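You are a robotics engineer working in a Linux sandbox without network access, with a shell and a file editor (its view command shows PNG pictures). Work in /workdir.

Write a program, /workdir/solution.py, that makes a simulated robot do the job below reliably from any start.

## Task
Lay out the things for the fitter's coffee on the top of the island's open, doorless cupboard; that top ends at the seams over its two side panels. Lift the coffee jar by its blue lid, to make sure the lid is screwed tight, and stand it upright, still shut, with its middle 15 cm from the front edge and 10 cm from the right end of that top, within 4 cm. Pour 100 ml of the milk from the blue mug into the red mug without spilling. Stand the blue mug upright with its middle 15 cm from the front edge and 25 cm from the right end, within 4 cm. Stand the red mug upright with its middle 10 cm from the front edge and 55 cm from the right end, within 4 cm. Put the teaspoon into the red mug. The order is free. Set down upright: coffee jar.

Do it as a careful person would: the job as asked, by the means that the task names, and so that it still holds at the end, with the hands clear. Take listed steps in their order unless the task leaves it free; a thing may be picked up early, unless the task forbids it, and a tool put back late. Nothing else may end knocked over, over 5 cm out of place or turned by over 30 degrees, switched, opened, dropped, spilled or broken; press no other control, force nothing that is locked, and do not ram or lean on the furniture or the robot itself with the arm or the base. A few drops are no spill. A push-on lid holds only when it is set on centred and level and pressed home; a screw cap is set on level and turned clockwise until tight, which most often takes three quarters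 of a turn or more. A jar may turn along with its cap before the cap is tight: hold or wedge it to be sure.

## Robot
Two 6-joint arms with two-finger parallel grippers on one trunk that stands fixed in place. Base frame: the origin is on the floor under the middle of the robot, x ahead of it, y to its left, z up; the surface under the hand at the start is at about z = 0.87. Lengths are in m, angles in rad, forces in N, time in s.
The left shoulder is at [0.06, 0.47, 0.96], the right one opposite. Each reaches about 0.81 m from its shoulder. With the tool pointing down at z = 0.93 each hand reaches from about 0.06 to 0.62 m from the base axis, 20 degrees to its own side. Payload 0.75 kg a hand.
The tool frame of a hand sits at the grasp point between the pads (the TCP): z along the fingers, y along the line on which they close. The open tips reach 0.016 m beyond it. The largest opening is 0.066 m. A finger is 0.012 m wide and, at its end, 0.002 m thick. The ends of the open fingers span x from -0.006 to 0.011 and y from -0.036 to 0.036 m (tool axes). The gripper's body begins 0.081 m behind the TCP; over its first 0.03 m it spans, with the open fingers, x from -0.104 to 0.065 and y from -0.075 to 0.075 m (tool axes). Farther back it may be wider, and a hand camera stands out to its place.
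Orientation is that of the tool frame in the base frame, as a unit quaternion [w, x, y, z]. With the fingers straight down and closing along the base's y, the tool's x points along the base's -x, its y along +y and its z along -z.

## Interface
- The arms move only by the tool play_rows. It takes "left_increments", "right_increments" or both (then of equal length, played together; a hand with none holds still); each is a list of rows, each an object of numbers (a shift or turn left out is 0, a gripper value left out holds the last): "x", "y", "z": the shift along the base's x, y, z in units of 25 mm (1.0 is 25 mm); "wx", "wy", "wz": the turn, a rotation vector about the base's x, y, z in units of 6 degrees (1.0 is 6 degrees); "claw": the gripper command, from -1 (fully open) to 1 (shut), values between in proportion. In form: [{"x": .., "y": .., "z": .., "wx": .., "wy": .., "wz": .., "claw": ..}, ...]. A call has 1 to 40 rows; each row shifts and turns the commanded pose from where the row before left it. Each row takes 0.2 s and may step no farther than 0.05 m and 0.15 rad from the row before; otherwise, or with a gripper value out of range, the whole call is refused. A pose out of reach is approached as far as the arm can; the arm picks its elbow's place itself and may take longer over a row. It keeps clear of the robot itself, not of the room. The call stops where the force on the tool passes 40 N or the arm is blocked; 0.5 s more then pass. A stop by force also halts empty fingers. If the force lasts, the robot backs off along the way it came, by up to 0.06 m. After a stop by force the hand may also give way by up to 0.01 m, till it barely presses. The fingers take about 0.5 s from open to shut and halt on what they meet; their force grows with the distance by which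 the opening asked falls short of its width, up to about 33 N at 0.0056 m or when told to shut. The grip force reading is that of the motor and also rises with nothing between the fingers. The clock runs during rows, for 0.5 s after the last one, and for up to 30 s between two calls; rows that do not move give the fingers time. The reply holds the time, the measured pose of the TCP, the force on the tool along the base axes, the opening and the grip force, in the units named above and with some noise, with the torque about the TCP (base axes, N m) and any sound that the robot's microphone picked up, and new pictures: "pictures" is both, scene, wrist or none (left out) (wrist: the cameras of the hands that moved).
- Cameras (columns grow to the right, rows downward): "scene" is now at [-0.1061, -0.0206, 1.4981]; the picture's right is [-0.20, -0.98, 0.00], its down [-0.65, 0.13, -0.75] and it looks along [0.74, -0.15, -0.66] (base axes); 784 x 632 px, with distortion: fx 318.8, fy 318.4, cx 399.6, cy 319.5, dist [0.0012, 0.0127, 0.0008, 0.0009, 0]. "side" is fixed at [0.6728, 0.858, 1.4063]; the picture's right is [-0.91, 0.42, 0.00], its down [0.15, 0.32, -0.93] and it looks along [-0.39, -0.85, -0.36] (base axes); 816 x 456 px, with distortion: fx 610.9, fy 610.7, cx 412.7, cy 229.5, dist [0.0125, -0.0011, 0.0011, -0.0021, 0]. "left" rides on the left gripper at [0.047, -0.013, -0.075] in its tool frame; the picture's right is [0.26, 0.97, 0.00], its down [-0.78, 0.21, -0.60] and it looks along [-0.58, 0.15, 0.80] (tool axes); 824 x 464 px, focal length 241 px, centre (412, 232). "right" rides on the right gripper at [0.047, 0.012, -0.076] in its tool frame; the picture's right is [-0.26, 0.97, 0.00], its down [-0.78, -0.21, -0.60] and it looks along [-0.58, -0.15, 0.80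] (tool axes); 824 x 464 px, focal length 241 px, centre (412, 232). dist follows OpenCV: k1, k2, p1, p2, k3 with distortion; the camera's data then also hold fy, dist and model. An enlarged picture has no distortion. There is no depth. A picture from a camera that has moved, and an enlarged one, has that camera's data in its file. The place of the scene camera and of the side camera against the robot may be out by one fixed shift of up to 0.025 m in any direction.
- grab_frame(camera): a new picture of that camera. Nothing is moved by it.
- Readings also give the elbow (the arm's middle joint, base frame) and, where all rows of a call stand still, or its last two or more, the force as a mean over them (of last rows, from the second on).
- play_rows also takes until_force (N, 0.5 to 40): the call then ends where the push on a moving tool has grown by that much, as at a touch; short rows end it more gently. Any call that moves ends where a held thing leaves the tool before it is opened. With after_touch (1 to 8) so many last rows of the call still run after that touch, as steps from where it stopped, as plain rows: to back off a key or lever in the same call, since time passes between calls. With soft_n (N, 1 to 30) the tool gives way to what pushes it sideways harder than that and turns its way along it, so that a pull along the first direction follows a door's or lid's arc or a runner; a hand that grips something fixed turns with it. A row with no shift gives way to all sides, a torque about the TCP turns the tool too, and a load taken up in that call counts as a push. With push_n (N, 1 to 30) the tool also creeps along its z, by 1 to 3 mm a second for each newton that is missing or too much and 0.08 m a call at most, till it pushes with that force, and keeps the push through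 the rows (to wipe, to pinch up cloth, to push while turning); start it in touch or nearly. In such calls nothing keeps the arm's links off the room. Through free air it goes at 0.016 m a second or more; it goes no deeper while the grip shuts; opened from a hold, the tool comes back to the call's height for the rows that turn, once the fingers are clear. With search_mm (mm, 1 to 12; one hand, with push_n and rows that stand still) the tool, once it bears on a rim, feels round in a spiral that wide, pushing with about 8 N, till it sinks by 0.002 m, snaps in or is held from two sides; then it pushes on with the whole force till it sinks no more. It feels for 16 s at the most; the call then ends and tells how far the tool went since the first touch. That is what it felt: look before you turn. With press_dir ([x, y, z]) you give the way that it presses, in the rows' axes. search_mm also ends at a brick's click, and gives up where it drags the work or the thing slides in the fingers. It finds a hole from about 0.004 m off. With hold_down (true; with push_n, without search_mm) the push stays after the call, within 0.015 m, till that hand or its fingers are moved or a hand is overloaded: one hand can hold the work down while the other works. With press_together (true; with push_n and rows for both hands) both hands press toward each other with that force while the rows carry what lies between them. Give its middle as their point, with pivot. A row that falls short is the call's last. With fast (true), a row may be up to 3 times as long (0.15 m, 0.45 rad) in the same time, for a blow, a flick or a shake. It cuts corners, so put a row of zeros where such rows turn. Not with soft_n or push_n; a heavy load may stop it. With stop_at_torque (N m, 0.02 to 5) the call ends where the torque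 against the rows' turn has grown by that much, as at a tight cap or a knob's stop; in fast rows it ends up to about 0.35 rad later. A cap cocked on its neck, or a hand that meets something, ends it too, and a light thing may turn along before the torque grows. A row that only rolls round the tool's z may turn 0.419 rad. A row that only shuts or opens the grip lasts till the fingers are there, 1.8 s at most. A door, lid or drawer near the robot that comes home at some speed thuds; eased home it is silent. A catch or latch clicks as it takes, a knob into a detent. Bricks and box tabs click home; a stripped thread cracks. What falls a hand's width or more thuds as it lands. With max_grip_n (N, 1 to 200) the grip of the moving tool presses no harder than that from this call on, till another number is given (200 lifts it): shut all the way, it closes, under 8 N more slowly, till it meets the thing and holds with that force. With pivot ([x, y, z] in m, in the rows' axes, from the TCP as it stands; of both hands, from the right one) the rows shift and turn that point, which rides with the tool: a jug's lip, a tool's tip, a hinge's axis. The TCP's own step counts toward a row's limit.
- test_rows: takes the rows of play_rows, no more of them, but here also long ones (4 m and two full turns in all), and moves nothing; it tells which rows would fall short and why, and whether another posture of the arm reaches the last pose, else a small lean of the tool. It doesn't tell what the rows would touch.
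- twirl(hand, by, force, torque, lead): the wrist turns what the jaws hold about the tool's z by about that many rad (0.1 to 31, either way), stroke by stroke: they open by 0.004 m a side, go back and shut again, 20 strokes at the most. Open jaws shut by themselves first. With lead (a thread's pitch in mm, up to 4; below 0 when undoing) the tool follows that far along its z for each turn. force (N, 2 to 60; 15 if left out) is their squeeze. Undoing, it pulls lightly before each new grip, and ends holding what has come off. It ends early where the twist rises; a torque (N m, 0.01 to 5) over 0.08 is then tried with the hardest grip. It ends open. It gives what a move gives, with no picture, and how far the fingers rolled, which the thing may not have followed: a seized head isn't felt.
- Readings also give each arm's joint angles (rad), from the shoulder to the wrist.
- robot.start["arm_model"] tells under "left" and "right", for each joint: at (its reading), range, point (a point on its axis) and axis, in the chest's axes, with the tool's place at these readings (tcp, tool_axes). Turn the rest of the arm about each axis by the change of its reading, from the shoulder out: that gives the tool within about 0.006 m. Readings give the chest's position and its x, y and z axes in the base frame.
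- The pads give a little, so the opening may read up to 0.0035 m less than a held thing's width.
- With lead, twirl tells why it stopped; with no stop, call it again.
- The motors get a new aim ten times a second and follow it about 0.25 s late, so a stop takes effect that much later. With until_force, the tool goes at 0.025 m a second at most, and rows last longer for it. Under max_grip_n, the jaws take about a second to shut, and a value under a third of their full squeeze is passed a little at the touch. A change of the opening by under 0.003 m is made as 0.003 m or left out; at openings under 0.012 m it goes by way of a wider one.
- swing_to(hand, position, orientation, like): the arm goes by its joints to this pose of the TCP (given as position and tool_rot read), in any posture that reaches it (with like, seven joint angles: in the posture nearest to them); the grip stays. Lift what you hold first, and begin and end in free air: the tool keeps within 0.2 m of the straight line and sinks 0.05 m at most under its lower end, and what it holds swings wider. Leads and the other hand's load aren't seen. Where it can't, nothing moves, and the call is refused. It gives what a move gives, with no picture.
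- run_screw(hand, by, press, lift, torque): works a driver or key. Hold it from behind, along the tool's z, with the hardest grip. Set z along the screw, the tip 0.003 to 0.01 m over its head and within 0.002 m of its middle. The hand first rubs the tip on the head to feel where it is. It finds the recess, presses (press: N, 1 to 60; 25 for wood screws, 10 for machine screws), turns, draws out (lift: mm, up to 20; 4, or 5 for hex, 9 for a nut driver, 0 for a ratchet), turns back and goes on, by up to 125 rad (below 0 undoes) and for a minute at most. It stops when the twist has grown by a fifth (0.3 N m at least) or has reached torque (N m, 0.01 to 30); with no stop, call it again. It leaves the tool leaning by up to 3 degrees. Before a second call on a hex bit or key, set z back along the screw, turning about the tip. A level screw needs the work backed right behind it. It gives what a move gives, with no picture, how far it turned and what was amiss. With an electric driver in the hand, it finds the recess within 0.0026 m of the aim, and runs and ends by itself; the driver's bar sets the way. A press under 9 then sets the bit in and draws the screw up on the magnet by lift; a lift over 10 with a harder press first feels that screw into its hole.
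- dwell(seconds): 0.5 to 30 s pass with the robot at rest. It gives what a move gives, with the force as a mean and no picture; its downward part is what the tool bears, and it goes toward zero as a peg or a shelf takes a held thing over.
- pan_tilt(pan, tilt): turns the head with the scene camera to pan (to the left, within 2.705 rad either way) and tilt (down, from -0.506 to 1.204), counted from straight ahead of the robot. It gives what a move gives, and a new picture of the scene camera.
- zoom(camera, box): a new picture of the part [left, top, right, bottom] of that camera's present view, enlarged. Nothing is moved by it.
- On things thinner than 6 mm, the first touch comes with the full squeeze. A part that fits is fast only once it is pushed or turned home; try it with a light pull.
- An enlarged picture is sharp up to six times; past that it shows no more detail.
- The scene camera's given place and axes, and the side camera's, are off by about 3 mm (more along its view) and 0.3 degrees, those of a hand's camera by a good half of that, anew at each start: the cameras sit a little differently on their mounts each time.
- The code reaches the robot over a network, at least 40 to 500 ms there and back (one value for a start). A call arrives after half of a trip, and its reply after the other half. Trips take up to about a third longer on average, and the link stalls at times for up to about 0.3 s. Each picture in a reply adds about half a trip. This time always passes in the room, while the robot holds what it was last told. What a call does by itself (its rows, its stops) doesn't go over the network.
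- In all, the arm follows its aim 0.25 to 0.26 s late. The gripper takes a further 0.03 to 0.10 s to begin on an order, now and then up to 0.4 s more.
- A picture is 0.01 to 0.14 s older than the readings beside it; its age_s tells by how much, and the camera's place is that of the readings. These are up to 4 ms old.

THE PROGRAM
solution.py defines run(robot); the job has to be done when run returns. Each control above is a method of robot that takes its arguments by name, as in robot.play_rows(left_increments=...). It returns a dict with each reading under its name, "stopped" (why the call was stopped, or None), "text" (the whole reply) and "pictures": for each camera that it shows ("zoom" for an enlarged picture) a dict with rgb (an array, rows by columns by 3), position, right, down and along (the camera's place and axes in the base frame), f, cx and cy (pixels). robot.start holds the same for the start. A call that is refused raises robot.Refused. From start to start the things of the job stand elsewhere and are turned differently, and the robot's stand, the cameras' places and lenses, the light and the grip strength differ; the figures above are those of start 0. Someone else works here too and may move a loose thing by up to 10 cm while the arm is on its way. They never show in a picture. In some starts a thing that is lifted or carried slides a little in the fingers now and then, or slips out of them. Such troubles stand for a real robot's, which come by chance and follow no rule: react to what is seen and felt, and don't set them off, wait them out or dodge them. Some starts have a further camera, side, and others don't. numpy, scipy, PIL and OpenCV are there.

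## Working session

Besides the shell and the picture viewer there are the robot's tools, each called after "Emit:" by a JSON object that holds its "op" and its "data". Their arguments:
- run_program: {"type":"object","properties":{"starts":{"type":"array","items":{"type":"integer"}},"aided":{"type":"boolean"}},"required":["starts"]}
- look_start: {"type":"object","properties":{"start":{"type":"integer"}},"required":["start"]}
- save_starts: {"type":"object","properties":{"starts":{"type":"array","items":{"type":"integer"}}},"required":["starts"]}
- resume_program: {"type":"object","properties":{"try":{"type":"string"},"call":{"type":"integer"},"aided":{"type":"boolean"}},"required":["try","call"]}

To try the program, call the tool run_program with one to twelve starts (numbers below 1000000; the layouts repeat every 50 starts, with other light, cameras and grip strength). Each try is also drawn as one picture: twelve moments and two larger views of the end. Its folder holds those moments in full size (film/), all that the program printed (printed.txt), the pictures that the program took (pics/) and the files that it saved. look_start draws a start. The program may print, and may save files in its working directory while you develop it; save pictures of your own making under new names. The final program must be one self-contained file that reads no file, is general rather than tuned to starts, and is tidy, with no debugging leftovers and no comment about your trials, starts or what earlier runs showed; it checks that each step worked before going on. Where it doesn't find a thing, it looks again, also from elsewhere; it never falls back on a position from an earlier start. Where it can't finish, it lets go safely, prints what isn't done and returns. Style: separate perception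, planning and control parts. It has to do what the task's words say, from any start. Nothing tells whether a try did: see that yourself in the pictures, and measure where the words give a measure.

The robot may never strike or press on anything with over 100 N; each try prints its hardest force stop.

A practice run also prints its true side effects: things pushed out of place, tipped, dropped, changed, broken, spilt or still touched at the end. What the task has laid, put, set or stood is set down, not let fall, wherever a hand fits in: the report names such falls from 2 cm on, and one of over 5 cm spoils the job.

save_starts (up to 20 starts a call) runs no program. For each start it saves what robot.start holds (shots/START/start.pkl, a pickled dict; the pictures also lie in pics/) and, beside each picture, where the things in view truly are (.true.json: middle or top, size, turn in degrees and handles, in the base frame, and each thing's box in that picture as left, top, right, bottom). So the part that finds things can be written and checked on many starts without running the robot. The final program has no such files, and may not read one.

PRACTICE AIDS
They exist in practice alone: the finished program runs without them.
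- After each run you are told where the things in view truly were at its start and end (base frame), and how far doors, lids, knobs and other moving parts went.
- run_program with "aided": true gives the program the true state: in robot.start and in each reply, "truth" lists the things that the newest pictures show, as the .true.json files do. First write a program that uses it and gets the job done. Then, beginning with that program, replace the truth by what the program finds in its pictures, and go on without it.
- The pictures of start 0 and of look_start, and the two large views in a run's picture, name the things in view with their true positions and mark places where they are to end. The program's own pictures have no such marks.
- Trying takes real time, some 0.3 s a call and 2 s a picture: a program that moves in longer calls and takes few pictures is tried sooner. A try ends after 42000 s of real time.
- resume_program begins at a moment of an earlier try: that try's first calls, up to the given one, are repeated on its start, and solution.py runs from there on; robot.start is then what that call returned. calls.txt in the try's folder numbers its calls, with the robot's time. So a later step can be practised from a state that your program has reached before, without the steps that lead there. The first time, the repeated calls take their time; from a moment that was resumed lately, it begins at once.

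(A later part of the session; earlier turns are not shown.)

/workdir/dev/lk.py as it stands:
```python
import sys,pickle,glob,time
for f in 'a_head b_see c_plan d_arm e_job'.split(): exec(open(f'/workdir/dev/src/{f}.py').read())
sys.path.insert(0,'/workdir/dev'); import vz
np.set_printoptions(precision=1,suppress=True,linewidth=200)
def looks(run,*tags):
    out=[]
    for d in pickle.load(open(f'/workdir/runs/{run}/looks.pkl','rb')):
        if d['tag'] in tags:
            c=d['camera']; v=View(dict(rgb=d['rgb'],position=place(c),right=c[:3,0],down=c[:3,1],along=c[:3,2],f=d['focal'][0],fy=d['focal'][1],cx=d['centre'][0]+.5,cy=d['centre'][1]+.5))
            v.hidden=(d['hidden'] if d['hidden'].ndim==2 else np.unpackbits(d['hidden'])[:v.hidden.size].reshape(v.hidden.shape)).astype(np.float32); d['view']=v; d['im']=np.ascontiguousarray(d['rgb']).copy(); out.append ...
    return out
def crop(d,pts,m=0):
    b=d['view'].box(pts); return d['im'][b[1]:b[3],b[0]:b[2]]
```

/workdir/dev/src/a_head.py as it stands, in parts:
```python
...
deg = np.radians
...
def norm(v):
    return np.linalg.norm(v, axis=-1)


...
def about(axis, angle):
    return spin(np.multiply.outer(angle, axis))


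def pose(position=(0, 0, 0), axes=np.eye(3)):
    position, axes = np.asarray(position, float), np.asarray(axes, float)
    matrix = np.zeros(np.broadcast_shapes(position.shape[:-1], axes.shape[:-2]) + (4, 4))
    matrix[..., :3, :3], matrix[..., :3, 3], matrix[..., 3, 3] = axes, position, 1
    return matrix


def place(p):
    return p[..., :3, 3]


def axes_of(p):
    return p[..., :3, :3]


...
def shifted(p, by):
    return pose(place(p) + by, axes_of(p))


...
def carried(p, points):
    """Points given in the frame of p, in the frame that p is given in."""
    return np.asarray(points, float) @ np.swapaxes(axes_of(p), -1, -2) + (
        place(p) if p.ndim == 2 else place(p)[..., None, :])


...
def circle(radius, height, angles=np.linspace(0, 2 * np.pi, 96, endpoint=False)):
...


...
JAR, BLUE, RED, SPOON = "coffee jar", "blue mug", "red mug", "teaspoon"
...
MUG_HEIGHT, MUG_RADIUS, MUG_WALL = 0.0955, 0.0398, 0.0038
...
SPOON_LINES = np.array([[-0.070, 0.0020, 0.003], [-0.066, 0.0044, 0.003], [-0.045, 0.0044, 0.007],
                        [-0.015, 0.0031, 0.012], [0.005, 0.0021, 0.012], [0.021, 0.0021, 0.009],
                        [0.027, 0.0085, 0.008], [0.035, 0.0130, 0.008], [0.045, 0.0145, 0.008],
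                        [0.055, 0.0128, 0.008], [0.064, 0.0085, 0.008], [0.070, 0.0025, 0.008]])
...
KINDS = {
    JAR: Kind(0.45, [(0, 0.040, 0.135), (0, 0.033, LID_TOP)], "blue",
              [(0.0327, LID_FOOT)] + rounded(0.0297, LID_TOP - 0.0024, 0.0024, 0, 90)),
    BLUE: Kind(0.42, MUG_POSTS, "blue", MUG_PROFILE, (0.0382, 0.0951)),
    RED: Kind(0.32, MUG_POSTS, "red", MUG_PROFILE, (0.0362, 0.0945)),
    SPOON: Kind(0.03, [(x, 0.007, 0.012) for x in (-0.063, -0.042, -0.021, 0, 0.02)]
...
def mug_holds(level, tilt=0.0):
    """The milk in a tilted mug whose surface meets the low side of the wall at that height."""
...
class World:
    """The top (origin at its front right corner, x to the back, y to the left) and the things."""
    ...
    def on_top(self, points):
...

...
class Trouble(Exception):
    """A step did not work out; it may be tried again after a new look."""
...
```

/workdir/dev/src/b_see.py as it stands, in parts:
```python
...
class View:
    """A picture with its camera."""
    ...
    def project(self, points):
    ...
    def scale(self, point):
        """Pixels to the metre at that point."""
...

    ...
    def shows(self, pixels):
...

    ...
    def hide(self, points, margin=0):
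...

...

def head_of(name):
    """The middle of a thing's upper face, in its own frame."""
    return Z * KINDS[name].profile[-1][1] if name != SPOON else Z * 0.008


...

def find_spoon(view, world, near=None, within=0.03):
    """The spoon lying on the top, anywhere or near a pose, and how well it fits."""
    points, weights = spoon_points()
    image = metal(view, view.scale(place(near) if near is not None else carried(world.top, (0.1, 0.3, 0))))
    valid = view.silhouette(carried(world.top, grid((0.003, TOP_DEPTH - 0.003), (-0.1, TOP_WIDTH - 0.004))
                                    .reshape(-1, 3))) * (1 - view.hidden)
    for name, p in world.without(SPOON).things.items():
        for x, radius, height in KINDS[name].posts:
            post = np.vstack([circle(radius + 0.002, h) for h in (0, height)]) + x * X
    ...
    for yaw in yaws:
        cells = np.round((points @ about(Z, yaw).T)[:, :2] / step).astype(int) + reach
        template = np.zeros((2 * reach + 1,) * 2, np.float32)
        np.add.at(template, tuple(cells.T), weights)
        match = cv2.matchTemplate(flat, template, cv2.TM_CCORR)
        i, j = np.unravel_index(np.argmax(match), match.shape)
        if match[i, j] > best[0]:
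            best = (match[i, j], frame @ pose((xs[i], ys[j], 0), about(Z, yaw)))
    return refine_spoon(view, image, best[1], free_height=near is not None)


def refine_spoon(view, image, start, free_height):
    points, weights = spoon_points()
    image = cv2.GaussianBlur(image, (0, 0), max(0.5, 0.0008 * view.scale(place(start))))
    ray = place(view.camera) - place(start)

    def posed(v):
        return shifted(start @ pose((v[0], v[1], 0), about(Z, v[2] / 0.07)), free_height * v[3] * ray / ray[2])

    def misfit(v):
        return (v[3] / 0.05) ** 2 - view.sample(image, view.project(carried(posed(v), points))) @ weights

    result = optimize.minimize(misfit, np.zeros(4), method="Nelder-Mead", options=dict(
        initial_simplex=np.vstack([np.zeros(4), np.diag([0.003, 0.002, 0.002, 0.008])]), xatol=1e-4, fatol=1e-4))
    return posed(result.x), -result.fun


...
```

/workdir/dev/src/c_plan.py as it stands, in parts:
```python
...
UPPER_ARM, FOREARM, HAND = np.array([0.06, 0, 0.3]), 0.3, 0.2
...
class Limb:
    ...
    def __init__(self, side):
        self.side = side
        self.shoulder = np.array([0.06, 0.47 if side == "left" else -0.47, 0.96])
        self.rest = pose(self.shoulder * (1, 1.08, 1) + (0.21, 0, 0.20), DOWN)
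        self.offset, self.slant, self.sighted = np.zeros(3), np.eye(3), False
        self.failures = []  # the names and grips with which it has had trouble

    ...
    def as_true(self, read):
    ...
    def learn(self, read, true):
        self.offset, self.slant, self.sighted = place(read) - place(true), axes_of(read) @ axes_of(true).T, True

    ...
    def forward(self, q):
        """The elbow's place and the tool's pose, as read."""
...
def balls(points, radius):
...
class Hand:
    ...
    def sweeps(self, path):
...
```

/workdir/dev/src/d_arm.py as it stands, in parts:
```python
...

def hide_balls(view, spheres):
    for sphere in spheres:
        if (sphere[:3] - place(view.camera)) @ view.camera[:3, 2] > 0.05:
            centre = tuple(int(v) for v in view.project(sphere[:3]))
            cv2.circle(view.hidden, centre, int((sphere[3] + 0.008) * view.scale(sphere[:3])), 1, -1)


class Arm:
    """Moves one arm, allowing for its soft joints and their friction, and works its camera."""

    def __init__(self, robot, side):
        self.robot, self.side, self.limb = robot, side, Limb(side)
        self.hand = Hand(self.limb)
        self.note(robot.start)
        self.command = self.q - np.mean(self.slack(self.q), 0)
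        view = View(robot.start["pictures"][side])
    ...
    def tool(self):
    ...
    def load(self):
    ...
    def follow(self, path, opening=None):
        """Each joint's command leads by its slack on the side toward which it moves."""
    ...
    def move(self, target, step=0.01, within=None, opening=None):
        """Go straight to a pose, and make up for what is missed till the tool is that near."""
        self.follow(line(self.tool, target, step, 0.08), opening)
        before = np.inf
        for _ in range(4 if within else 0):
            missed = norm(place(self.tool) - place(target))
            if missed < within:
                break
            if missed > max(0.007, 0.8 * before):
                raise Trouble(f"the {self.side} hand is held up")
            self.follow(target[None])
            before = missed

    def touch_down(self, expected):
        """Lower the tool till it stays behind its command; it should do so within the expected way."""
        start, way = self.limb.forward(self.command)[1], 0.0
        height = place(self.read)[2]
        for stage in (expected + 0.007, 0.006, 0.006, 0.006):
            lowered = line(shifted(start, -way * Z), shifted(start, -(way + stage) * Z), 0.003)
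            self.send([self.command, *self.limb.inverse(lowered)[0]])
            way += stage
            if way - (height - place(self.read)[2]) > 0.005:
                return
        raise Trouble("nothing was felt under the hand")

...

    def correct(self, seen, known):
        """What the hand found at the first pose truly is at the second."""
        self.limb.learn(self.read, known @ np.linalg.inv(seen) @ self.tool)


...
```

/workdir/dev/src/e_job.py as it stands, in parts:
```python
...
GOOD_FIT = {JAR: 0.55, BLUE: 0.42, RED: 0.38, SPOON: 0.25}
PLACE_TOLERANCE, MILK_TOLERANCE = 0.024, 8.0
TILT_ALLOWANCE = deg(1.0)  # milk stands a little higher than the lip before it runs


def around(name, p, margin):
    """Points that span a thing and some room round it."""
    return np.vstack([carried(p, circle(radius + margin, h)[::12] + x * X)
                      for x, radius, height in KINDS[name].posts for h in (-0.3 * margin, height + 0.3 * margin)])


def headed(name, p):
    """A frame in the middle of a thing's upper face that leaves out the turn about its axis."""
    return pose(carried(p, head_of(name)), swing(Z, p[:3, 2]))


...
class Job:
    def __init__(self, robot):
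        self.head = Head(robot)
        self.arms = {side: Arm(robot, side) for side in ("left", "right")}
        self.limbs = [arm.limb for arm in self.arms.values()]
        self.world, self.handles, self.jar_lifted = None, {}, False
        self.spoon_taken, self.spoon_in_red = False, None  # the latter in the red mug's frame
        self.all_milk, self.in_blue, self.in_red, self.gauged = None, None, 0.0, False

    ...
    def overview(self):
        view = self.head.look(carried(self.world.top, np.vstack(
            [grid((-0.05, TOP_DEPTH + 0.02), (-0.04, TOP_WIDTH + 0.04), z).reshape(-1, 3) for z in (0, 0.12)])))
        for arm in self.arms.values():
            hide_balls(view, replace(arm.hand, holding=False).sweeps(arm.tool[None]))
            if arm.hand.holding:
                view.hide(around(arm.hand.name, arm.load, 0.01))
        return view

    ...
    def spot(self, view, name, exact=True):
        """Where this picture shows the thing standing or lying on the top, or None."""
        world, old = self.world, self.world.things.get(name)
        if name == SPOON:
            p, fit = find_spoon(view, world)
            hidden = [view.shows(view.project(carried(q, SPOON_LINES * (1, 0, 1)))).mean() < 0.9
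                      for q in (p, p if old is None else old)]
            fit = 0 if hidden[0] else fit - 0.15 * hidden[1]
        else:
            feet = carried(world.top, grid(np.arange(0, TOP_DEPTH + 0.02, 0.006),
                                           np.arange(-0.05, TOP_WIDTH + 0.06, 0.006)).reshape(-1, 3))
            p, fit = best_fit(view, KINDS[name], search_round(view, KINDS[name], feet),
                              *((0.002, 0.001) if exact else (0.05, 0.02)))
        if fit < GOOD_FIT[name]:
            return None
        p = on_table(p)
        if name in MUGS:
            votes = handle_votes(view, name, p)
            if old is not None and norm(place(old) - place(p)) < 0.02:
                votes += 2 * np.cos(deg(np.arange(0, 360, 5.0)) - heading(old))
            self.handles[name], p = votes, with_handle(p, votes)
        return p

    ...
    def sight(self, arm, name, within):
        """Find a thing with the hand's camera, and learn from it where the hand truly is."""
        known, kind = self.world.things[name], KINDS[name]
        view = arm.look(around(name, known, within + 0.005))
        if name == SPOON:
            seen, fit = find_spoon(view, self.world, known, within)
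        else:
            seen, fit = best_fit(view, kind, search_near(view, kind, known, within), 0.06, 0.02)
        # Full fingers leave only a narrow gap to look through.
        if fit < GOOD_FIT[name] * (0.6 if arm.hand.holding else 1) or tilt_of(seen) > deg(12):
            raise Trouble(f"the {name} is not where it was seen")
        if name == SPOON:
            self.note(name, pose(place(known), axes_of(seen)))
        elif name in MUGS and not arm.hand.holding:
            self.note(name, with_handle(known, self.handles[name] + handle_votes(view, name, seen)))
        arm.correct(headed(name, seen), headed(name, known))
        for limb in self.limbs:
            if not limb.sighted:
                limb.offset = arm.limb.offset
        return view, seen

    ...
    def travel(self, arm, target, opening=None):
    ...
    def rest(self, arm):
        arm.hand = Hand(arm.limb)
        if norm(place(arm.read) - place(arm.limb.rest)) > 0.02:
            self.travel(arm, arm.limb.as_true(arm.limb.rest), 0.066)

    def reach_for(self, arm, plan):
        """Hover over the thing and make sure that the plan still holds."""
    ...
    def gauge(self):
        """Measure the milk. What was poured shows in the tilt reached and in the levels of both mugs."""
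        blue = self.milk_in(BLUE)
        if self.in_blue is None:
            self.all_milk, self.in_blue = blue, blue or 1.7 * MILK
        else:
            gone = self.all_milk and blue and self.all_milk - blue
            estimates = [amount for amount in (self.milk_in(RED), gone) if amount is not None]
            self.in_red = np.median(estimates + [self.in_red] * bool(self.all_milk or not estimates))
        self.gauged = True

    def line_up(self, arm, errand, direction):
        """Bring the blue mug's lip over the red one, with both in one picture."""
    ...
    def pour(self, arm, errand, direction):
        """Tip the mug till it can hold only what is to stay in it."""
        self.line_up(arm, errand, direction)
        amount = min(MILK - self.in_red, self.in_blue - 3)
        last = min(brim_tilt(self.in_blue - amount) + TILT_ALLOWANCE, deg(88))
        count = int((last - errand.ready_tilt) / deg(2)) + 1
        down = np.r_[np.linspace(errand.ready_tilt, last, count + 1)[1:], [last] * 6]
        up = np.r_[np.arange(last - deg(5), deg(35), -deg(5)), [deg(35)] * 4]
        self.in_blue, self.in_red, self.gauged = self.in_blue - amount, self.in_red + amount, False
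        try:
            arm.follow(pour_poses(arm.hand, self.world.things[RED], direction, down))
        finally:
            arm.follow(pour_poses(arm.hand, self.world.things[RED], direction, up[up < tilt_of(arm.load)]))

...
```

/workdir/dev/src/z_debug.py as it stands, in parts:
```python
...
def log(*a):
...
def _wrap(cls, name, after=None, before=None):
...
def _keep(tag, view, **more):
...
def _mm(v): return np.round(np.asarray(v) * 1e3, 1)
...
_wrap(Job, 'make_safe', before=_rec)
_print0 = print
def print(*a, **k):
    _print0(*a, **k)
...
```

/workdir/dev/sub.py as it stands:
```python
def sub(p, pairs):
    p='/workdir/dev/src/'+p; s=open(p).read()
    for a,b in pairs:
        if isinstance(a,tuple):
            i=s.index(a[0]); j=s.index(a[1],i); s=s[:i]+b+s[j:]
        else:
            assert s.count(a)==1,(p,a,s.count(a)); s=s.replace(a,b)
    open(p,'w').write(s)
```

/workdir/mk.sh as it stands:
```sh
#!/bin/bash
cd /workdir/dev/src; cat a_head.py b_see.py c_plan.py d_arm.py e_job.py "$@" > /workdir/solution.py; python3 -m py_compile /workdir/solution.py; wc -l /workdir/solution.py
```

Emit:
{"op": "run_program", "data": {"starts": [0,5,9], "aided": true}}

```text
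start 0: the program ran to its end; ended at 354 s after 182 calls; force stops 0; side effects: spilled 151 ml or g; something was spilt; picture: runs/016_start0/film.png
truly, at the start (base frame, m): coffee jar middle [0.467, -0.248, 0.951], turned 162.0 degrees; island open cupboard top top [0.4, -0.125, 0.87], turned -90.0 degrees; mug middle [0.473, 0.096, 0.917], turned 5.0 degrees; mug middle [0.473, -0.031, 0.917], turned 69.0 degrees; teaspoon middle [0.305, -0.058, 0.877], turned -88.0 degrees; lid middle [0.467, -0.248, 1.023], turned 162.0 degrees; tool battery middle [0.536, 0.398, 0.908], turned -86.0 degrees; battery two release catch middle [0.542, 0.341, 0.908], turned to -0.0 degrees (shut 0.0, open 12.0); last cleat screw middle [0.57, 0.59, 0.926], slid to 0.0 (shut 0.0, open 0.018); middle cleat screw middle [0.57, 0.71, 0.926], slid to 0.0 (shut 0.0, open 0.018)
truly, at the end (base frame, m): coffee jar middle [0.467, -0.248, 0.951], turned 162.0 degrees; island open cupboard top top [0.4, -0.125, 0.87], turned -90.0 degrees; mug middle [0.378, -0.006, 0.917], turned 43.0 degrees; mug middle [0.367, 0.106, 0.917], turned 66.0 degrees; teaspoon middle [0.305, -0.058, 0.877], turned -88.0 degrees; lid middle [0.467, -0.248, 1.023], turned 162.0 degrees; tool battery middle [0.536, 0.398, 0.908], turned -86.0 degrees; battery two release catch middle [0.542, 0.341, 0.908], turned to -0.0 degrees (shut 0.0, open 12.0); long spirit level middle [0.599, -0.562, 0.898], turned 92.0 degrees
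truly, parts that move: battery two release catch turns from 0 (shut) to 12 (open) degrees: -0 at the start, -0 to -0 on the way, -0 at the end; last cleat screw slides from 0 (shut) to 18 (open) mm: 0 at the start, 0 to 0 on the way, 0 at the end; middle cleat screw slides from 0 (shut) to 18 (open) mm: 0 at the start, 0 to 0 on the way, 0 at the end; cordless drill chuck turns from 0 (shut) to 360 (open) degrees: -0 at the start, -0 to -0 on the way, -0 at the end; cordless drill trigger slides from 0 (shut) to 9 (open) mm: -0 at the start, -0 to -0 on the way, -0 at the end
While red: the right hand is held up.
While pour: the red mug is not where it was seen.
While pour: the red mug is not where it was seen.
While pour: the red mug is not where it was seen.
While pour: the red mug is not where it was seen.
The coffee things are laid out.

start 5: the program ran to its end; ended at 204 s after 111 calls; force stops 0; side effects: spilled 132 ml or g; something was spilt; picture: runs/016_start5/film.png
truly, at the start (base frame, m): coffee jar middle [0.476, -0.213, 0.951], turned -24.0 degrees; island open cupboard top top [0.4, -0.075, 0.87], turned -90.0 degrees; mug middle [0.363, 0.169, 0.917], turned 112.0 degrees; mug middle [0.353, -0.011, 0.917], turned -17.0 degrees; teaspoon middle [0.303, -0.168, 0.877], turned -49.0 degrees; lid middle [0.476, -0.213, 1.023], turned -24.0 degrees; tool battery middle [0.536, 0.448, 0.908], turned -86.0 degrees; battery two release catch middle [0.542, 0.391, 0.908], turned to -0.0 degrees (shut 0.0, open 12.0); last cleat screw middle [0.57, 0.64, 0.926], slid to 0.0 (shut 0.0, open 0.018)
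truly, at the end (base frame, m): coffee jar middle [0.476, -0.213, 0.951], turned -24.0 degrees; island open cupboard top top [0.4, -0.075, 0.87], turned -90.0 degrees; mug middle [0.488, 0.128, 0.917], turned 2.0 degrees; mug middle [0.359, 0.152, 0.917], turned 94.0 degrees; teaspoon middle [0.303, -0.168, 0.877], turned -49.0 degrees; tool battery middle [0.536, 0.448, 0.908], turned -86.0 degrees; lid middle [0.476, -0.213, 1.023], turned -24.0 degrees; battery two release catch middle [0.542, 0.391, 0.908], turned to -0.0 degrees (shut 0.0, open 12.0); long spirit level middle [0.599, -0.512, 0.898], turned 92.0 degrees
truly, parts that move: battery two release catch turns from 0 (shut) to 12 (open) degrees: -0 at the start, -0 to -0 on the way, -0 at the end; last cleat screw slides from 0 (shut) to 18 (open) mm: 0 at the start, 0 to 0 on the way, 0 at the end; cordless drill chuck turns from 0 (shut) to 360 (open) degrees: -0 at the start, -0 to -0 on the way, -0 at the end; cordless drill trigger slides from 0 (shut) to 9 (open) mm: -0 at the start, -0 to -0 on the way, -0 at the end
While pour: the red mug is not where it was seen.
The coffee things are laid out.

start 9: the program ran to its end; ended at 646 s after 336 calls; force stops 0; side effects: none; picture: runs/016_start9/film.png
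truly, at the start (base frame, m): coffee jar middle [0.382, -0.239, 0.951], turned -119.0 degrees; island open cupboard top top [0.35, -0.125, 0.87], turned -90.0 degrees; mug middle [0.409, 0.108, 0.917], turned -166.0 degrees; mug middle [0.37, -0.03, 0.917], turned 45.0 degrees; teaspoon middle [0.251, -0.139, 0.877], turned -99.0 degrees; lid middle [0.382, -0.239, 1.023], turned -119.0 degrees; tool battery middle [0.486, 0.398, 0.908], turned -86.0 degrees; battery two release catch middle [0.492, 0.341, 0.908], turned to -0.0 degrees (shut 0.0, open 12.0); cordless drill middle [0.602, 0.419, 0.903], turned -86.0 degrees; cordless drill trigger middle [0.614, 0.391, 0.902], slid to -0.0 (shut 0.0, open 0.009)
truly, at the end (base frame, m): coffee jar middle [0.382, -0.239, 0.951], turned -119.0 degrees; island open cupboard top top [0.35, -0.125, 0.87], turned -90.0 degrees; mug middle [0.425, 0.136, 0.917], turned 75.0 degrees; mug middle [0.308, 0.094, 0.917], turned -51.0 degrees; teaspoon middle [0.251, -0.139, 0.877], turned -99.0 degrees; lid middle [0.382, -0.239, 1.023], turned -119.0 degrees; tool battery middle [0.486, 0.398, 0.908], turned -86.0 degrees; last cleat screw middle [0.52, 0.59, 0.926], slid to 0.0 (shut 0.0, open 0.018); battery two release catch middle [0.492, 0.341, 0.908], turned to -0.0 degrees (shut 0.0, open 12.0); long spirit level middle [0.549, -0.561, 0.898], turned 92.0 degrees; middle cleat screw middle [0.52, 0.71, 0.926], slid to 0.0 (shut 0.0, open 0.018); cordless drill middle [0.602, 0.419, 0.903], turned -86.0 degrees; cordless drill trigger middle [0.614, 0.391, 0.902], slid to -0.0 (shut 0.0, open 0.009); cleat panel middle [0.56, 0.71, 0.889], turned -90.0 degrees
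truly, parts that move: battery two release catch turns from 0 (shut) to 12 (open) degrees: -0 at the start, -0 to -0 on the way, -0 at the end; cordless drill trigger slides from 0 (shut) to 9 (open) mm: -0 at the start, -0 to -0 on the way, -0 at the end; last cleat screw slides from 0 (shut) to 18 (open) mm: 0 at the start, 0 to 0 on the way, 0 at the end; middle cleat screw slides from 0 (shut) to 18 (open) mm: 0 at the start, 0 to 0 on the way, 0 at the end; cordless drill chuck turns from 0 (shut) to 360 (open) degrees: -0 at the start, -0 to -0 on the way, -0 at the end
While pour: the red mug is not where it was seen.
While pour: the red mug is not where it was seen.
While pour: the red mug is not where it was seen.
While pour: the red mug is not where it was seen.
While pour: the red mug is not where it was seen.
While pour: the red mug is not where it was seen.
While pour: the red mug is not where it was seen.
While pour: the red mug is not where it was seen.
While pour: the red mug is not where it was seen.
While pour: the red mug is not where it was seen.
While pour: the red mug is not where it was seen.
While pour: the red mug is not where it was seen.
Not done: pour.
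```

```bash
cd /workdir; head -24 runs/016_start0/log.txt | cut -c1-200; grep -E "level|tilt [0-9]{2}\.[0-9]{3}|GAUGE" runs/016_start{0,5,9}/log.txt | cut -c1-200; sed -n 8,22p runs/016_start0/calls.txt | cut -c1-260
python3 - <<'E'
exec(open('/workdir/dev/src/a_head.py').read())
for t in (66,68,70,71,72,73,74,75,76,77,78,80,82,84): print(t, round(mug_holds(MUG_HEIGHT,deg(t)),1), end=' | ')
E
```

```text
[4 t7] top [ 270. -458.  870.] 0.0 dz 3.1
[5 t7] survey coffee[206 203]0 blue[195 545]5 red[206 402]70 teaspoon[ 44 391]-86
[5 t7] PLAN right red mug Put lean 28 az 87 end [ 97.5 540.8]
[8 t16]  sight red 0.87 off [-9.5  8.3  1.3] slant [ 0.5 -0.7 -0. ] head 70
[10 t20] PRINT While red: the right hand is held up.
[10 t20] RECOVER [(None, False, 0.066), ('red mug', False, 0.033)] fit 0.87
[15 t31] survey coffee[206 203]0 blue[195 545]5 red[206 402]70 teaspoon[ 44 391]-86
[15 t31] PLAN right red mug Put lean 28 az -141 end [ 97.5 540.8]
[18 t39]  sight red 0.79 off [-8.9 11.9  2.6] slant [ 0.1 -0.5 -0. ] head 70
[20 t42]  sight red 0.82 off [-8.6 10.9  2.5] slant [ 0.2 -0.6 -0. ] head 70
[25 t49]  shut w 5.5 shift [0.4 0.  2.4]
[27 t51]  hold 0.46 w 5.5 moved [ 1.7 -1.2  6.8] [ 1.1 -1.4  0.5]
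[29 t56]  hold 0.54 w 5.5 moved [-0.7  0.1  1. ] [ 1.2 -0.2  0.7]
[31 t56]  locate True 0.56 off [-8.8 12.8 -4. ] slant [1.3 3.6 0.1] tilt 3.2
[33 t61]  touch exp -0.0 went 0.3 calls 1
[38 t73] survey coffee[206 203]0 blue[195 545]5 teaspoon[ 44 391]-86 red[100 540]65
[41 t80]  sight blue 0.85 off [-13.1  -2.5   0.7] slant [-1.9 -2.8  0. ] head 0
[42 t86]  level 47.5 plain 0.80 ml 155
[42 t86]  level 47.2 plain 0.70 ml 154
[42 t86] GAUGE 154.41845058110854
[43 t86] survey coffee[206 203]0 blue[195 545]5 teaspoon[ 44 391]-86 red[100 540]65
[43 t86] PLAN left blue mug Pour lean 0 az 95 end 70.0
[46 t93]  sight blue 0.95 off [-13.    0.1   2.6] slant [-1.3 -3.3  0. ] head 5
[50 t98]  sight blue 0.93 off [-13.2  -0.1   1.7] slant [-1.2 -3.3  0. ] head 5
runs/016_start0/log.txt:[42 t86]  level 47.5 plain 0.80 ml 155
runs/016_start0/log.txt:[42 t86]  level 47.2 plain 0.70 ml 154
runs/016_start0/log.txt:[42 t86] GAUGE 154.41845058110854
runs/016_start0/log.txt:[165 t315] tilt 97.78304403441861 [([0.267, 0.184, 1.04], 122.0, 97), ([0.367, 0.106, 0.917], 66.0, 0)]
runs/016_start0/log.txt:[181 t354]  level 29.5 plain 0.08 ml 87
runs/016_start0/log.txt:[181 t354]  level 31.0 plain -0.25 ml 92
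runs/016_start0/log.txt:[181 t354] GAUGE None
runs/016_start5/log.txt:[53 t92]  level 41.7 plain 0.71 ml 133
runs/016_start5/log.txt:[53 t92]  level 41.5 plain 0.64 ml 132
runs/016_start5/log.txt:[53 t92] GAUGE 132.49478964970936
runs/016_start5/log.txt:[94 t166] tilt 98.01247916262132 [([0.231, 0.145, 1.032], 164.0, 96), ([0.359, 0.152, 0.917], 94.0, 0)]
runs/016_start5/log.txt:[110 t204]  level 78.2 plain 0.06 ml 275
runs/016_start5/log.txt:[110 t204]  level 66.2 plain -0.11 ml 227
runs/016_start5/log.txt:[110 t204] GAUGE None
runs/016_start9/log.txt:[30 t60]  level 49.2 plain 0.77 ml 162
runs/016_start9/log.txt:[30 t60]  level 49.5 plain 0.47 ml 163
runs/016_start9/log.txt:[30 t60] GAUGE 162.07946498881202
8 17.7 s zoom
9 19.4 s play_rows
10 20.3 s play_rows
11 21.2 s play_rows
12 22.5 s play_rows
13 24.6 s play_rows
14 30.7 s play_rows
15 30.8 s zoom
16 39.0 s play_rows
17 39.2 s zoom
18 40.8 s zoom
19 42.3 s play_rows
20 42.5 s zoom
21 44.7 s play_rows
22 45.7 s play_rows
66 81.1 | 68 70.6 | 70 60.7 | 71 56.0 | 72 51.4 | 73 46.9 | 74 42.6 | 75 38.4 | 76 34.3 | 77 30.4 | 78 26.7 | 80 19.7 | 82 13.5 | 84 8.0 | 
```

```bash
cd /workdir; ls runs/015_start0/pics | head -20; cat > /tmp/v.py <<'E'
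exec(open('/workdir/dev/lk.py').read())
import json
f=sorted(glob.glob('/workdir/runs/015_start0/pics/*zoom*.png'))
for x in f[:9]: print(x, cv2.imread(x).shape)
E
python3 /tmp/v.py
```

```text
000_left.json
000_left.png
000_right.json
000_right.png
000_scene.json
000_scene.png
000_side.json
000_side.png
004_scene.json
004_scene.png
005_zoom.json
005_zoom.png
006_zoom.json
006_zoom.png
009_zoom.json
009_zoom.png
010_zoom.json
010_zoom.png
015_zoom.json
015_zoom.png
/workdir/runs/015_start0/pics/005_zoom.png (636, 784, 3)
/workdir/runs/015_start0/pics/006_zoom.png (636, 784, 3)
/workdir/runs/015_start0/pics/009_zoom.png (636, 784, 3)
/workdir/runs/015_start0/pics/010_zoom.png (464, 824, 3)
/workdir/runs/015_start0/pics/015_zoom.png (464, 824, 3)
/workdir/runs/015_start0/pics/020_zoom.png (464, 824, 3)
/workdir/runs/015_start0/pics/023_zoom.png (464, 824, 3)
/workdir/runs/015_start0/pics/024_zoom.png (636, 784, 3)
/workdir/runs/015_start0/pics/026_zoom.png (464, 824, 3)
```

View /workdir/runs/015_start0/pics/024_zoom.png

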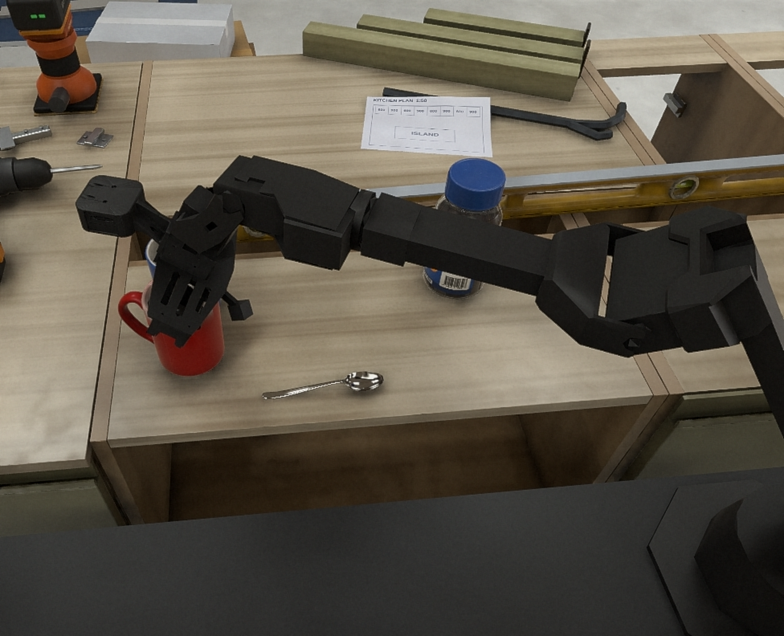

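```bash
cd /workdir; cat > /tmp/e.py <<'E'
exec(open('/workdir/dev/sub.py').read())
sub('e_job.py',[
("PLACE_TOLERANCE, MILK_TOLERANCE = 0.024, 8.0\nTILT_ALLOWANCE = deg(1.0)","PLACE_TOLERANCE, MILK_TOLERANCE = 0.019, 8.0\nTILT_ALLOWANCE = deg(3.0)"),
("self.all_milk, self.in_blue, self.in_red, self.gauged = None, None, 0.0, False","self.all_milk, self.in_blue, self.in_red = None, None, 0.0\n        self.pours, self.gauged = 0, False"),
("            hide_balls(view, replace(arm.hand, holding=False).sweeps(arm.tool[None]))\n            if arm.hand.holding:\n                view.hide(around(arm.hand.name, arm.load, 0.01))\n","            arm.hide_in(view)\n"),
(("            p, fit = find_spoon(view, world)\n","        else:\n            feet = carried(world.top"),
"""            p, fit = find_spoon(view, world, old, 0.008) if old is not None else (None, 0)
            if fit < GOOD_FIT[SPOON] + 0.05:
                p, fit = find_spoon(view, world)
                hidden = [view.shows(view.project(carried(q, SPOON_LINES * (1, 0, 1)))).mean() < 0.9
                          for q in (p, p if old is None else old)]
                fit = 0 if hidden[0] else fit - 0.15 * hidden[1]
"""),
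("seen, fit = find_spoon(view, self.world, known, within)","seen, fit = find_spoon(view, self.world, known, within, free_height=True)"),
("""            raise Trouble(f"the {name} is not where it was seen")
        if name == SPOON:
""","""            raise Trouble(f"the {name} is not where it was seen")
        shift = norm(carried(seen, head_of(name)) - carried(known, head_of(name)))
        if shift > 0.02 and arm.limb.sighted and not arm.hand.holding:
            arm.limb.sighted = False
            raise Trouble(f"the {name} may have been moved")
        if name == SPOON:
"""),
("""        for limb in self.limbs:
            if not limb.sighted:
                limb.offset = arm.limb.offset
""","""        if not arm.hand.holding:
            arm.limb.sighted = True
            for limb in self.limbs:
                if limb is arm.limb or not limb.sighted:
                    limb.offset = limb.usual_offset = arm.limb.offset
"""),
("""            self.travel(arm, arm.limb.as_true(arm.limb.rest), 0.066)
""","""            self.travel(arm, arm.limb.as_true(arm.limb.rest), 0.066)
        arm.limb.offset = arm.limb.usual_offset
"""),
("        if self.in_blue is None:\n","        if not self.pours:\n"),
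("""* bool(self.all_milk or not estimates))
""","""* bool(self.all_milk or not estimates))
            self.all_milk = self.all_milk or self.in_blue + self.in_red
            self.in_blue = self.all_milk - self.in_red
"""),
("+ TILT_ALLOWANCE, deg(88))","+ TILT_ALLOWANCE + deg(self.pours), deg(90))"),
("        self.in_blue, self.in_red, self.gauged = self.in_blue - amount, self.in_red + amount, False\n",
 "        self.in_blue, self.in_red = self.in_blue - amount, self.in_red + amount\n        self.pours, self.gauged = self.pours + 1, False\n"),
(("def around(name, p, margin):","def headed("),""),
])
sub('b_see.py',[
("def find_spoon(view, world, near=None, within=0.03):","def find_spoon(view, world, near=None, within=0.03, free_height=False):"),
("free_height=near is not None)","free_height)"),
("def head_of(name):",'''def around(name, p, margin):
    """Points that span a thing and some room round it."""
    return np.vstack([carried(p, circle(radius + margin, h)[::12] + x * X)
                      for x, radius, height in KINDS[name].posts for h in (-0.3 * margin, height + 0.3 * margin)])


def head_of(name):'''),
])
sub('c_plan.py',[
("        self.offset, self.slant, self.sighted = np.zeros(3), np.eye(3), False\n","        self.offset, self.slant = np.zeros(3), np.eye(3)\n        self.usual_offset, self.sighted = np.zeros(3), False  # with the hand empty; whether that was seen\n"),
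("self.offset, self.slant, self.sighted = place(read) - place(true), axes_of(read) @ axes_of(true).T, True","self.offset, self.slant = place(read) - place(true), axes_of(read) @ axes_of(true).T"),
])
sub('d_arm.py',[
(("def hide_balls(view, spheres):","class Arm:"),""),
("    def correct(self, seen, known):",'''    def hide_in(self, view):
        """Mark what the arm and its load cover in a picture from the head."""
        elbow = self.limb.forward(self.q)[0] - self.limb.offset
        wrist = place(self.tool) - HAND * self.tool[:3, 2]
        for *centre, radius in np.vstack([replace(self.hand, holding=False).sweeps(self.tool[None]),
                                          balls(np.linspace(elbow, self.limb.shoulder, 6), 0.055),
                                          balls(np.linspace(elbow, (elbow + wrist) / 2, 4), 0.062)]):
            if (centre - place(view.camera)) @ view.camera[:3, 2] > 0.05:
                pixel = tuple(int(v) for v in view.project(centre))
                cv2.circle(view.hidden, pixel, int((radius + 0.008) * view.scale(centre)), 1, -1)
        if self.hand.holding:
            view.hide(around(self.hand.name, self.load, 0.01))

    def correct(self, seen, known):'''),
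(("        before = np.inf\n","    def touch_down("),'''        for _ in range(4 if within else 0):
            before = place(self.tool)
            if norm(before - place(target)) < within:
                break
            self.follow(target[None])
            if norm(place(self.tool) - place(target)) > 0.007 and norm(place(self.tool) - before) < 0.002:
                raise Trouble(f"the {self.side} hand is held up")

'''),
])
sub('z_debug.py',[
("_print0 = print\n","""_move0 = Arm.move
def _move(arm, target, *a, **k):
    _S['misses'] = []; _S['target'] = target
    try: _move0(arm, target, *a, **k)
    finally:
        m = _S.pop('misses')
        if max([norm(v) for v in m] + [0]) > 6 or len(m) > 3: log('  move', arm.side, *m)
Arm.move = _move
_wrap(Arm, 'follow', lambda arm, r, b, *a: 'misses' in _S and _S['misses'].append(_mm(place(arm.tool) - place(_S['target']))))
_ov0 = Job.overview
def _ov(j):
    v = _ov0(j); _S['overview'] = v; return v
Job.overview = _ov
_wrap(Job, 'glance', lambda j, r, b: (r or _S['n'] < 25) and _keep('glance', _S['overview'], things=dict(j.world.things), top=j.world.top))
_print0 = print
"""),
])
E
python3 /tmp/e.py && ./mk.sh z_debug.py
cat > /tmp/v.py <<'E'
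exec(open('/workdir/dev/lk.py').read())
c=vz.load('/workdir/runs/015_start0/pics/024_zoom'); v=View(c); v.camera=shifted(v.camera,-0.0031*Z)
top=pose((0.27,-0.458,0.87)); w=World(top,{JAR:top@pose((.206,.203,0)),BLUE:top@pose((.195,.545,0))})
p,f=find_spoon(v,w); print(w.on_top(place(p))*1e3,f)
t=time.time();p,f=find_spoon(v,w,top@pose((.044,.391,0),about(Z,deg(-86))),0.008); print(w.on_top(place(p))*1e3,f,time.time()-t)
p,f=find_spoon(v,w,top@pose((.064,.391,0),about(Z,deg(-86))),0.008); print(w.on_top(place(p))*1e3,f)
p,f=find_spoon(v,w,top@pose((.044,.351,0),about(Z,deg(-86))),0.008); print(w.on_top(place(p))*1e3,f)
p,f=find_spoon(v,w,top@pose((.044,.431,0),about(Z,deg(-86))),0.008); print(w.on_top(place(p))*1e3,f)
E
python3 /tmp/v.py
```

```text
1972 /workdir/solution.py
[210.5 -10.8   0. ] 0.646408973677335
[ 44.1 391.2   0. ] 0.46292985034473777 0.944291353225708
[ 52.6 387.3   0. ] 0.1928845885352269
[ 44.3 391.1   0. ] 0.4626974279251003
[ 39.6 421.3   0. ] 0.2822144360760247
```

```bash
cd /workdir; sed -i 's/if fit < GOOD_FIT\[SPOON\] + 0.05:/if fit < GOOD_FIT[SPOON] + 0.1:/' dev/src/e_job.py; ./mk.sh z_debug.py
```

```text
1972 /workdir/solution.py
```

Emit:
{"op": "run_program", "data": {"starts": [0,3,4,6], "aided": true}}

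```text
start 0: the program ran to its end; ended at 398 s after 224 calls; force stops 0; side effects: none; picture: runs/017_start0/film.png
truly, at the start (base frame, m): coffee jar middle [0.467, -0.248, 0.951], turned 162.0 degrees; island open cupboard top top [0.4, -0.125, 0.87], turned -90.0 degrees; mug middle [0.473, 0.096, 0.917], turned 5.0 degrees; mug middle [0.473, -0.031, 0.917], turned 69.0 degrees; teaspoon middle [0.305, -0.058, 0.877], turned -88.0 degrees; lid middle [0.467, -0.248, 1.023], turned 162.0 degrees; tool battery middle [0.536, 0.398, 0.908], turned -86.0 degrees; battery two release catch middle [0.542, 0.341, 0.908], turned to -0.0 degrees (shut 0.0, open 12.0); last cleat screw middle [0.57, 0.59, 0.926], slid to 0.0 (shut 0.0, open 0.018); middle cleat screw middle [0.57, 0.71, 0.926], slid to 0.0 (shut 0.0, open 0.018)
truly, at the end (base frame, m): coffee jar middle [0.41, -0.35, 0.951], turned 140.0 degrees; island open cupboard top top [0.4, -0.125, 0.87], turned -90.0 degrees; mug middle [0.419, -0.197, 0.917], turned 33.0 degrees; mug middle [0.364, 0.108, 0.917], turned 77.0 degrees; teaspoon middle [0.375, 0.093, 0.937], turned -157.0 degrees; lid middle [0.41, -0.35, 1.023], turned 140.0 degrees; tool battery middle [0.536, 0.398, 0.908], turned -86.0 degrees; last cleat screw middle [0.57, 0.59, 0.926], slid to 0.0 (shut 0.0, open 0.018); battery two release catch middle [0.542, 0.341, 0.908], turned to -0.0 degrees (shut 0.0, open 12.0); long spirit level middle [0.599, -0.562, 0.898], turned 92.0 degrees
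truly, parts that move: battery two release catch turns from 0 (shut) to 12 (open) degrees: -0 at the start, -0 to -0 on the way, -0 at the end; last cleat screw slides from 0 (shut) to 18 (open) mm: 0 at the start, 0 to 0 on the way, 0 at the end; middle cleat screw slides from 0 (shut) to 18 (open) mm: 0 at the start, 0 to 0 on the way, 0 at the end; cordless drill trigger slides from 0 (shut) to 9 (open) mm: -0 at the start, -0 to -0 on the way, -0 at the end; cordless drill chuck turns from 0 (shut) to 360 (open) degrees: -0 at the start, -0 to -0 on the way, -0 at the end
The coffee things are laid out.

start 3: the program ran to its end; ended at 291 s after 163 calls; force stops 0; side effects: none; picture: runs/017_start3/film.png
truly, at the start (base frame, m): coffee jar middle [0.498, -0.189, 0.951], turned 38.0 degrees; island open cupboard top top [0.45, -0.025, 0.87], turned -90.0 degrees; mug middle [0.499, 0.224, 0.917], turned 160.0 degrees; mug middle [0.511, 0.072, 0.917], turned -29.0 degrees; teaspoon middle [0.399, -0.066, 0.877], turned -23.0 degrees; lid middle [0.498, -0.189, 1.023], turned 38.0 degrees
truly, at the end (base frame, m): coffee jar middle [0.463, -0.253, 0.951], turned 31.0 degrees; island open cupboard top top [0.45, -0.025, 0.87], turned -90.0 degrees; mug middle [0.466, -0.11, 0.917], turned -96.0 degrees; mug middle [0.416, 0.203, 0.917], turned 85.0 degrees; teaspoon middle [0.419, 0.173, 0.936], turned 107.0 degrees; lid middle [0.463, -0.253, 1.023], turned 31.0 degrees; tool battery middle [0.586, 0.498, 0.908], turned -86.0 degrees; battery two release catch middle [0.592, 0.441, 0.908], turned to -0.0 degrees (shut 0.0, open 12.0)
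truly, parts that move: battery two release catch turns from 0 (shut) to 12 (open) degrees: -0 at the start, -0 to -0 on the way, -0 at the end; cordless drill chuck turns from 0 (shut) to 360 (open) degrees: -0 at the start, -0 to -0 on the way, -0 at the end; cordless drill trigger slides from 0 (shut) to 9 (open) mm: -0 at the start, -0 to -0 on the way, -0 at the end; cordless drill direction switch slides from 0 (shut) to 14 (open) mm: 0 at the start, 0 to 0 on the way, 0 at the end; last cleat screw slides from 0 (shut) to 18 (open) mm: 0 at the start, 0 to 0 on the way, 0 at the end
The coffee things are laid out.

start 4: the program ran to its end; ended at 910 s after 426 calls; force stops 0; side effects: none; picture: runs/017_start4/film.png
truly, at the start (base frame, m): coffee jar middle [0.498, -0.249, 0.951], turned -80.0 degrees; island open cupboard top top [0.4, -0.025, 0.87], turned -90.0 degrees; mug middle [0.445, 0.214, 0.917], turned 9.0 degrees; mug middle [0.378, 0.104, 0.917], turned -179.0 degrees; teaspoon middle [0.359, -0.1, 0.877], turned 124.0 degrees; lid middle [0.498, -0.249, 1.023], turned -80.0 degrees
truly, at the end (base frame, m): coffee jar middle [0.412, -0.252, 0.951], turned -79.0 degrees; island open cupboard top top [0.4, -0.025, 0.87], turned -90.0 degrees; mug middle [0.422, -0.115, 0.917], turned -53.0 degrees; mug middle [0.352, 0.198, 0.917], turned 167.0 degrees; teaspoon middle [0.32, 0.013, 0.877], turned -81.0 degrees; lid middle [0.412, -0.252, 1.023], turned -79.0 degrees; tool battery middle [0.536, 0.498, 0.908], turned -86.0 degrees; battery two release catch middle [0.542, 0.441, 0.908], turned to -0.0 degrees (shut 0.0, open 12.0); long spirit level middle [0.599, -0.461, 0.898], turned 92.0 degrees
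truly, parts that move: battery two release catch turns from 0 (shut) to 12 (open) degrees: -0 at the start, -0 to -0 on the way, -0 at the end; cordless drill chuck turns from 0 (shut) to 360 (open) degrees: -0 at the start, -0 to -0 on the way, -0 at the end; cordless drill trigger slides from 0 (shut) to 9 (open) mm: -0 at the start, -0 to -0 on the way, -0 at the end
While putting the spoon into the red mug: the teaspoon is not where it was seen.
While putting the spoon into the red mug: the teaspoon is not where it was seen.
While putting the spoon into the red mug: the teaspoon is not where it was seen.
While putting the spoon into the red mug: the teaspoon is not where it was seen.
While putting the spoon into the red mug: the teaspoon is not where it was seen.
While putting the spoon into the red mug: the teaspoon is not where it was seen.
While putting the spoon into the red mug: the teaspoon is not where it was seen.
While putting the spoon into the red mug: the teaspoon is not where it was seen.
While putting the spoon into the red mug: the teaspoon is not where it was seen.
While putting the spoon into the red mug: the teaspoon is not where it was seen.
While putting the spoon into the red mug: the teaspoon is not where it was seen.
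While putting the spoon into the red mug: the teaspoon is not where it was seen.
Not done: putting the spoon into the red mug.

start 6: the program ran to its end; ended at 1532 s after 721 calls; force stops 6, the hardest at 49 N; side effects: coffee tipped; coffee is still touched; coffee/cap is still touched; picture: runs/017_start6/film.png
truly, at the start (base frame, m): coffee jar middle [0.396, -0.246, 0.951], turned -166.0 degrees; island open cupboard top top [0.35, -0.125, 0.87], turned -90.0 degrees; mug middle [0.36, 0.079, 0.917], turned -1.0 degrees; mug middle [0.352, -0.03, 0.917], turned 180.0 degrees; teaspoon middle [0.291, -0.138, 0.877], turned 151.0 degrees; lid middle [0.396, -0.246, 1.023], turned -166.0 degrees; tool battery middle [0.486, 0.398, 0.908], turned -86.0 degrees; last cleat screw middle [0.52, 0.59, 0.926], slid to 0.0 (shut 0.0, open 0.018); battery two release catch middle [0.492, 0.341, 0.908], turned to -0.0 degrees (shut 0.0, open 12.0); middle cleat screw middle [0.52, 0.71, 0.926], slid to 0.0 (shut 0.0, open 0.018); cordless drill middle [0.602, 0.419, 0.903], turned -86.0 degrees; cordless drill trigger middle [0.614, 0.391, 0.902], slid to -0.0 (shut 0.0, open 0.009); cleat panel middle [0.56, 0.71, 0.889], turned -90.0 degrees
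truly, at the end (base frame, m): coffee jar middle [0.17, -0.328, 0.882], turned 130.0 degrees; island open cupboard top top [0.35, -0.125, 0.87], turned -90.0 degrees; mug middle [0.387, 0.054, 0.917], turned 64.0 degrees; mug middle [0.306, 0.1, 0.917], turned 163.0 degrees; teaspoon middle [0.288, -0.142, 0.877], turned 149.0 degrees; tool battery middle [0.486, 0.398, 0.908], turned -86.0 degrees; last cleat screw middle [0.52, 0.59, 0.926], slid to 0.0 (shut 0.0, open 0.018); battery two release catch middle [0.492, 0.341, 0.908], turned to -0.0 degrees (shut 0.0, open 12.0); long spirit level middle [0.549, -0.561, 0.898], turned 92.0 degrees; middle cleat screw middle [0.52, 0.71, 0.926], slid to 0.0 (shut 0.0, open 0.018); lid middle [0.155, -0.259, 0.867], turned 130.0 degrees; cordless drill middle [0.602, 0.419, 0.903], turned -86.0 degrees; cleat panel middle [0.56, 0.71, 0.889], turned -90.0 degrees; cordless drill trigger middle [0.614, 0.391, 0.902], slid to -0.0 (shut 0.0, open 0.009)
truly, parts that move: last cleat screw slides from 0 (shut) to 18 (open) mm: 0 at the start, 0 to 0 on the way, 0 at the end; battery two release catch turns from 0 (shut) to 12 (open) degrees: -0 at the start, -0 to -0 on the way, -0 at the end; middle cleat screw slides from 0 (shut) to 18 (open) mm: 0 at the start, 0 to 0 on the way, 0 at the end; cordless drill trigger slides from 0 (shut) to 9 (open) mm: -0 at the start, -0 to -0 on the way, -0 at the end; cordless drill chuck turns from 0 (shut) to 360 (open) degrees: -0 at the start, -0 to -0 on the way, -0 at the end
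he tool passed its limit at 49 N (the readings are from after the stop); the commanded pose is now the measured one.
While standing the blue mug in its place: something was moved.
While standing the blue mug in its place: the coffee jar may have been moved.
While standing the blue mug in its place: the coffee jar is not where it was seen.
While lifting the jar and standing it in its place: the coffee jar may have been moved.
While lifting the jar and standing it in its place: the coffee jar is not where it was seen.
While lifting the jar and standing it in its place: a thing can't be found.
While lifting the jar and standing it in its place: the fingers missed the coffee jar.
While putting the spoon into the red mug: the teaspoon is not where it was seen.
While putting the spoon into the red mug: something was moved.
While putting the spoon into the red mug: something was moved.
While putting the spoon into the red mug: the coffee jar is not where it was seen.
While standing the blue mug in its place: something was moved.
While standing the blue mug in its place: the blue mug is not where it was seen.
While standing the blue mug in its place: something was moved.
While standing the blue mug in its place: the blue mug is not where it was seen.
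While lifting the jar and standing it in its place: the coffee jar may have been moved.
While lifting the jar and standing it in its place: a thing can't be found.
While lifting the jar and standing it in its place: the coffee jar is not where it was seen.
While lifting the jar and standing it in its place: a thing can't be found.
While putting the spoon into the red mug: something was moved.
While putting the spoon into the red mug: the teaspoon may have been moved.
While putting the spoon into the red mug: the right arm stopped: stopped in row 1 (right hand): the force on the tool passed its limit at 45 N (the readings are from after the stop); the commanded pose is now the measured one.
While putting the spoon into the red mug: the coffee jar is not where it was seen.
While standing the blue mug in its place: the coffee jar is not where it was seen.
While standing the blue mug in its place: the coffee jar is not where it was seen.
While standing the blue mug in its place: the coffee jar may have been moved.
While standing the blue mug in its place: the coffee jar is not where it was seen.
Not done: lifting the jar and standing it in its place; putting the spoon into the red mug; standing the blue mug in its place.
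```

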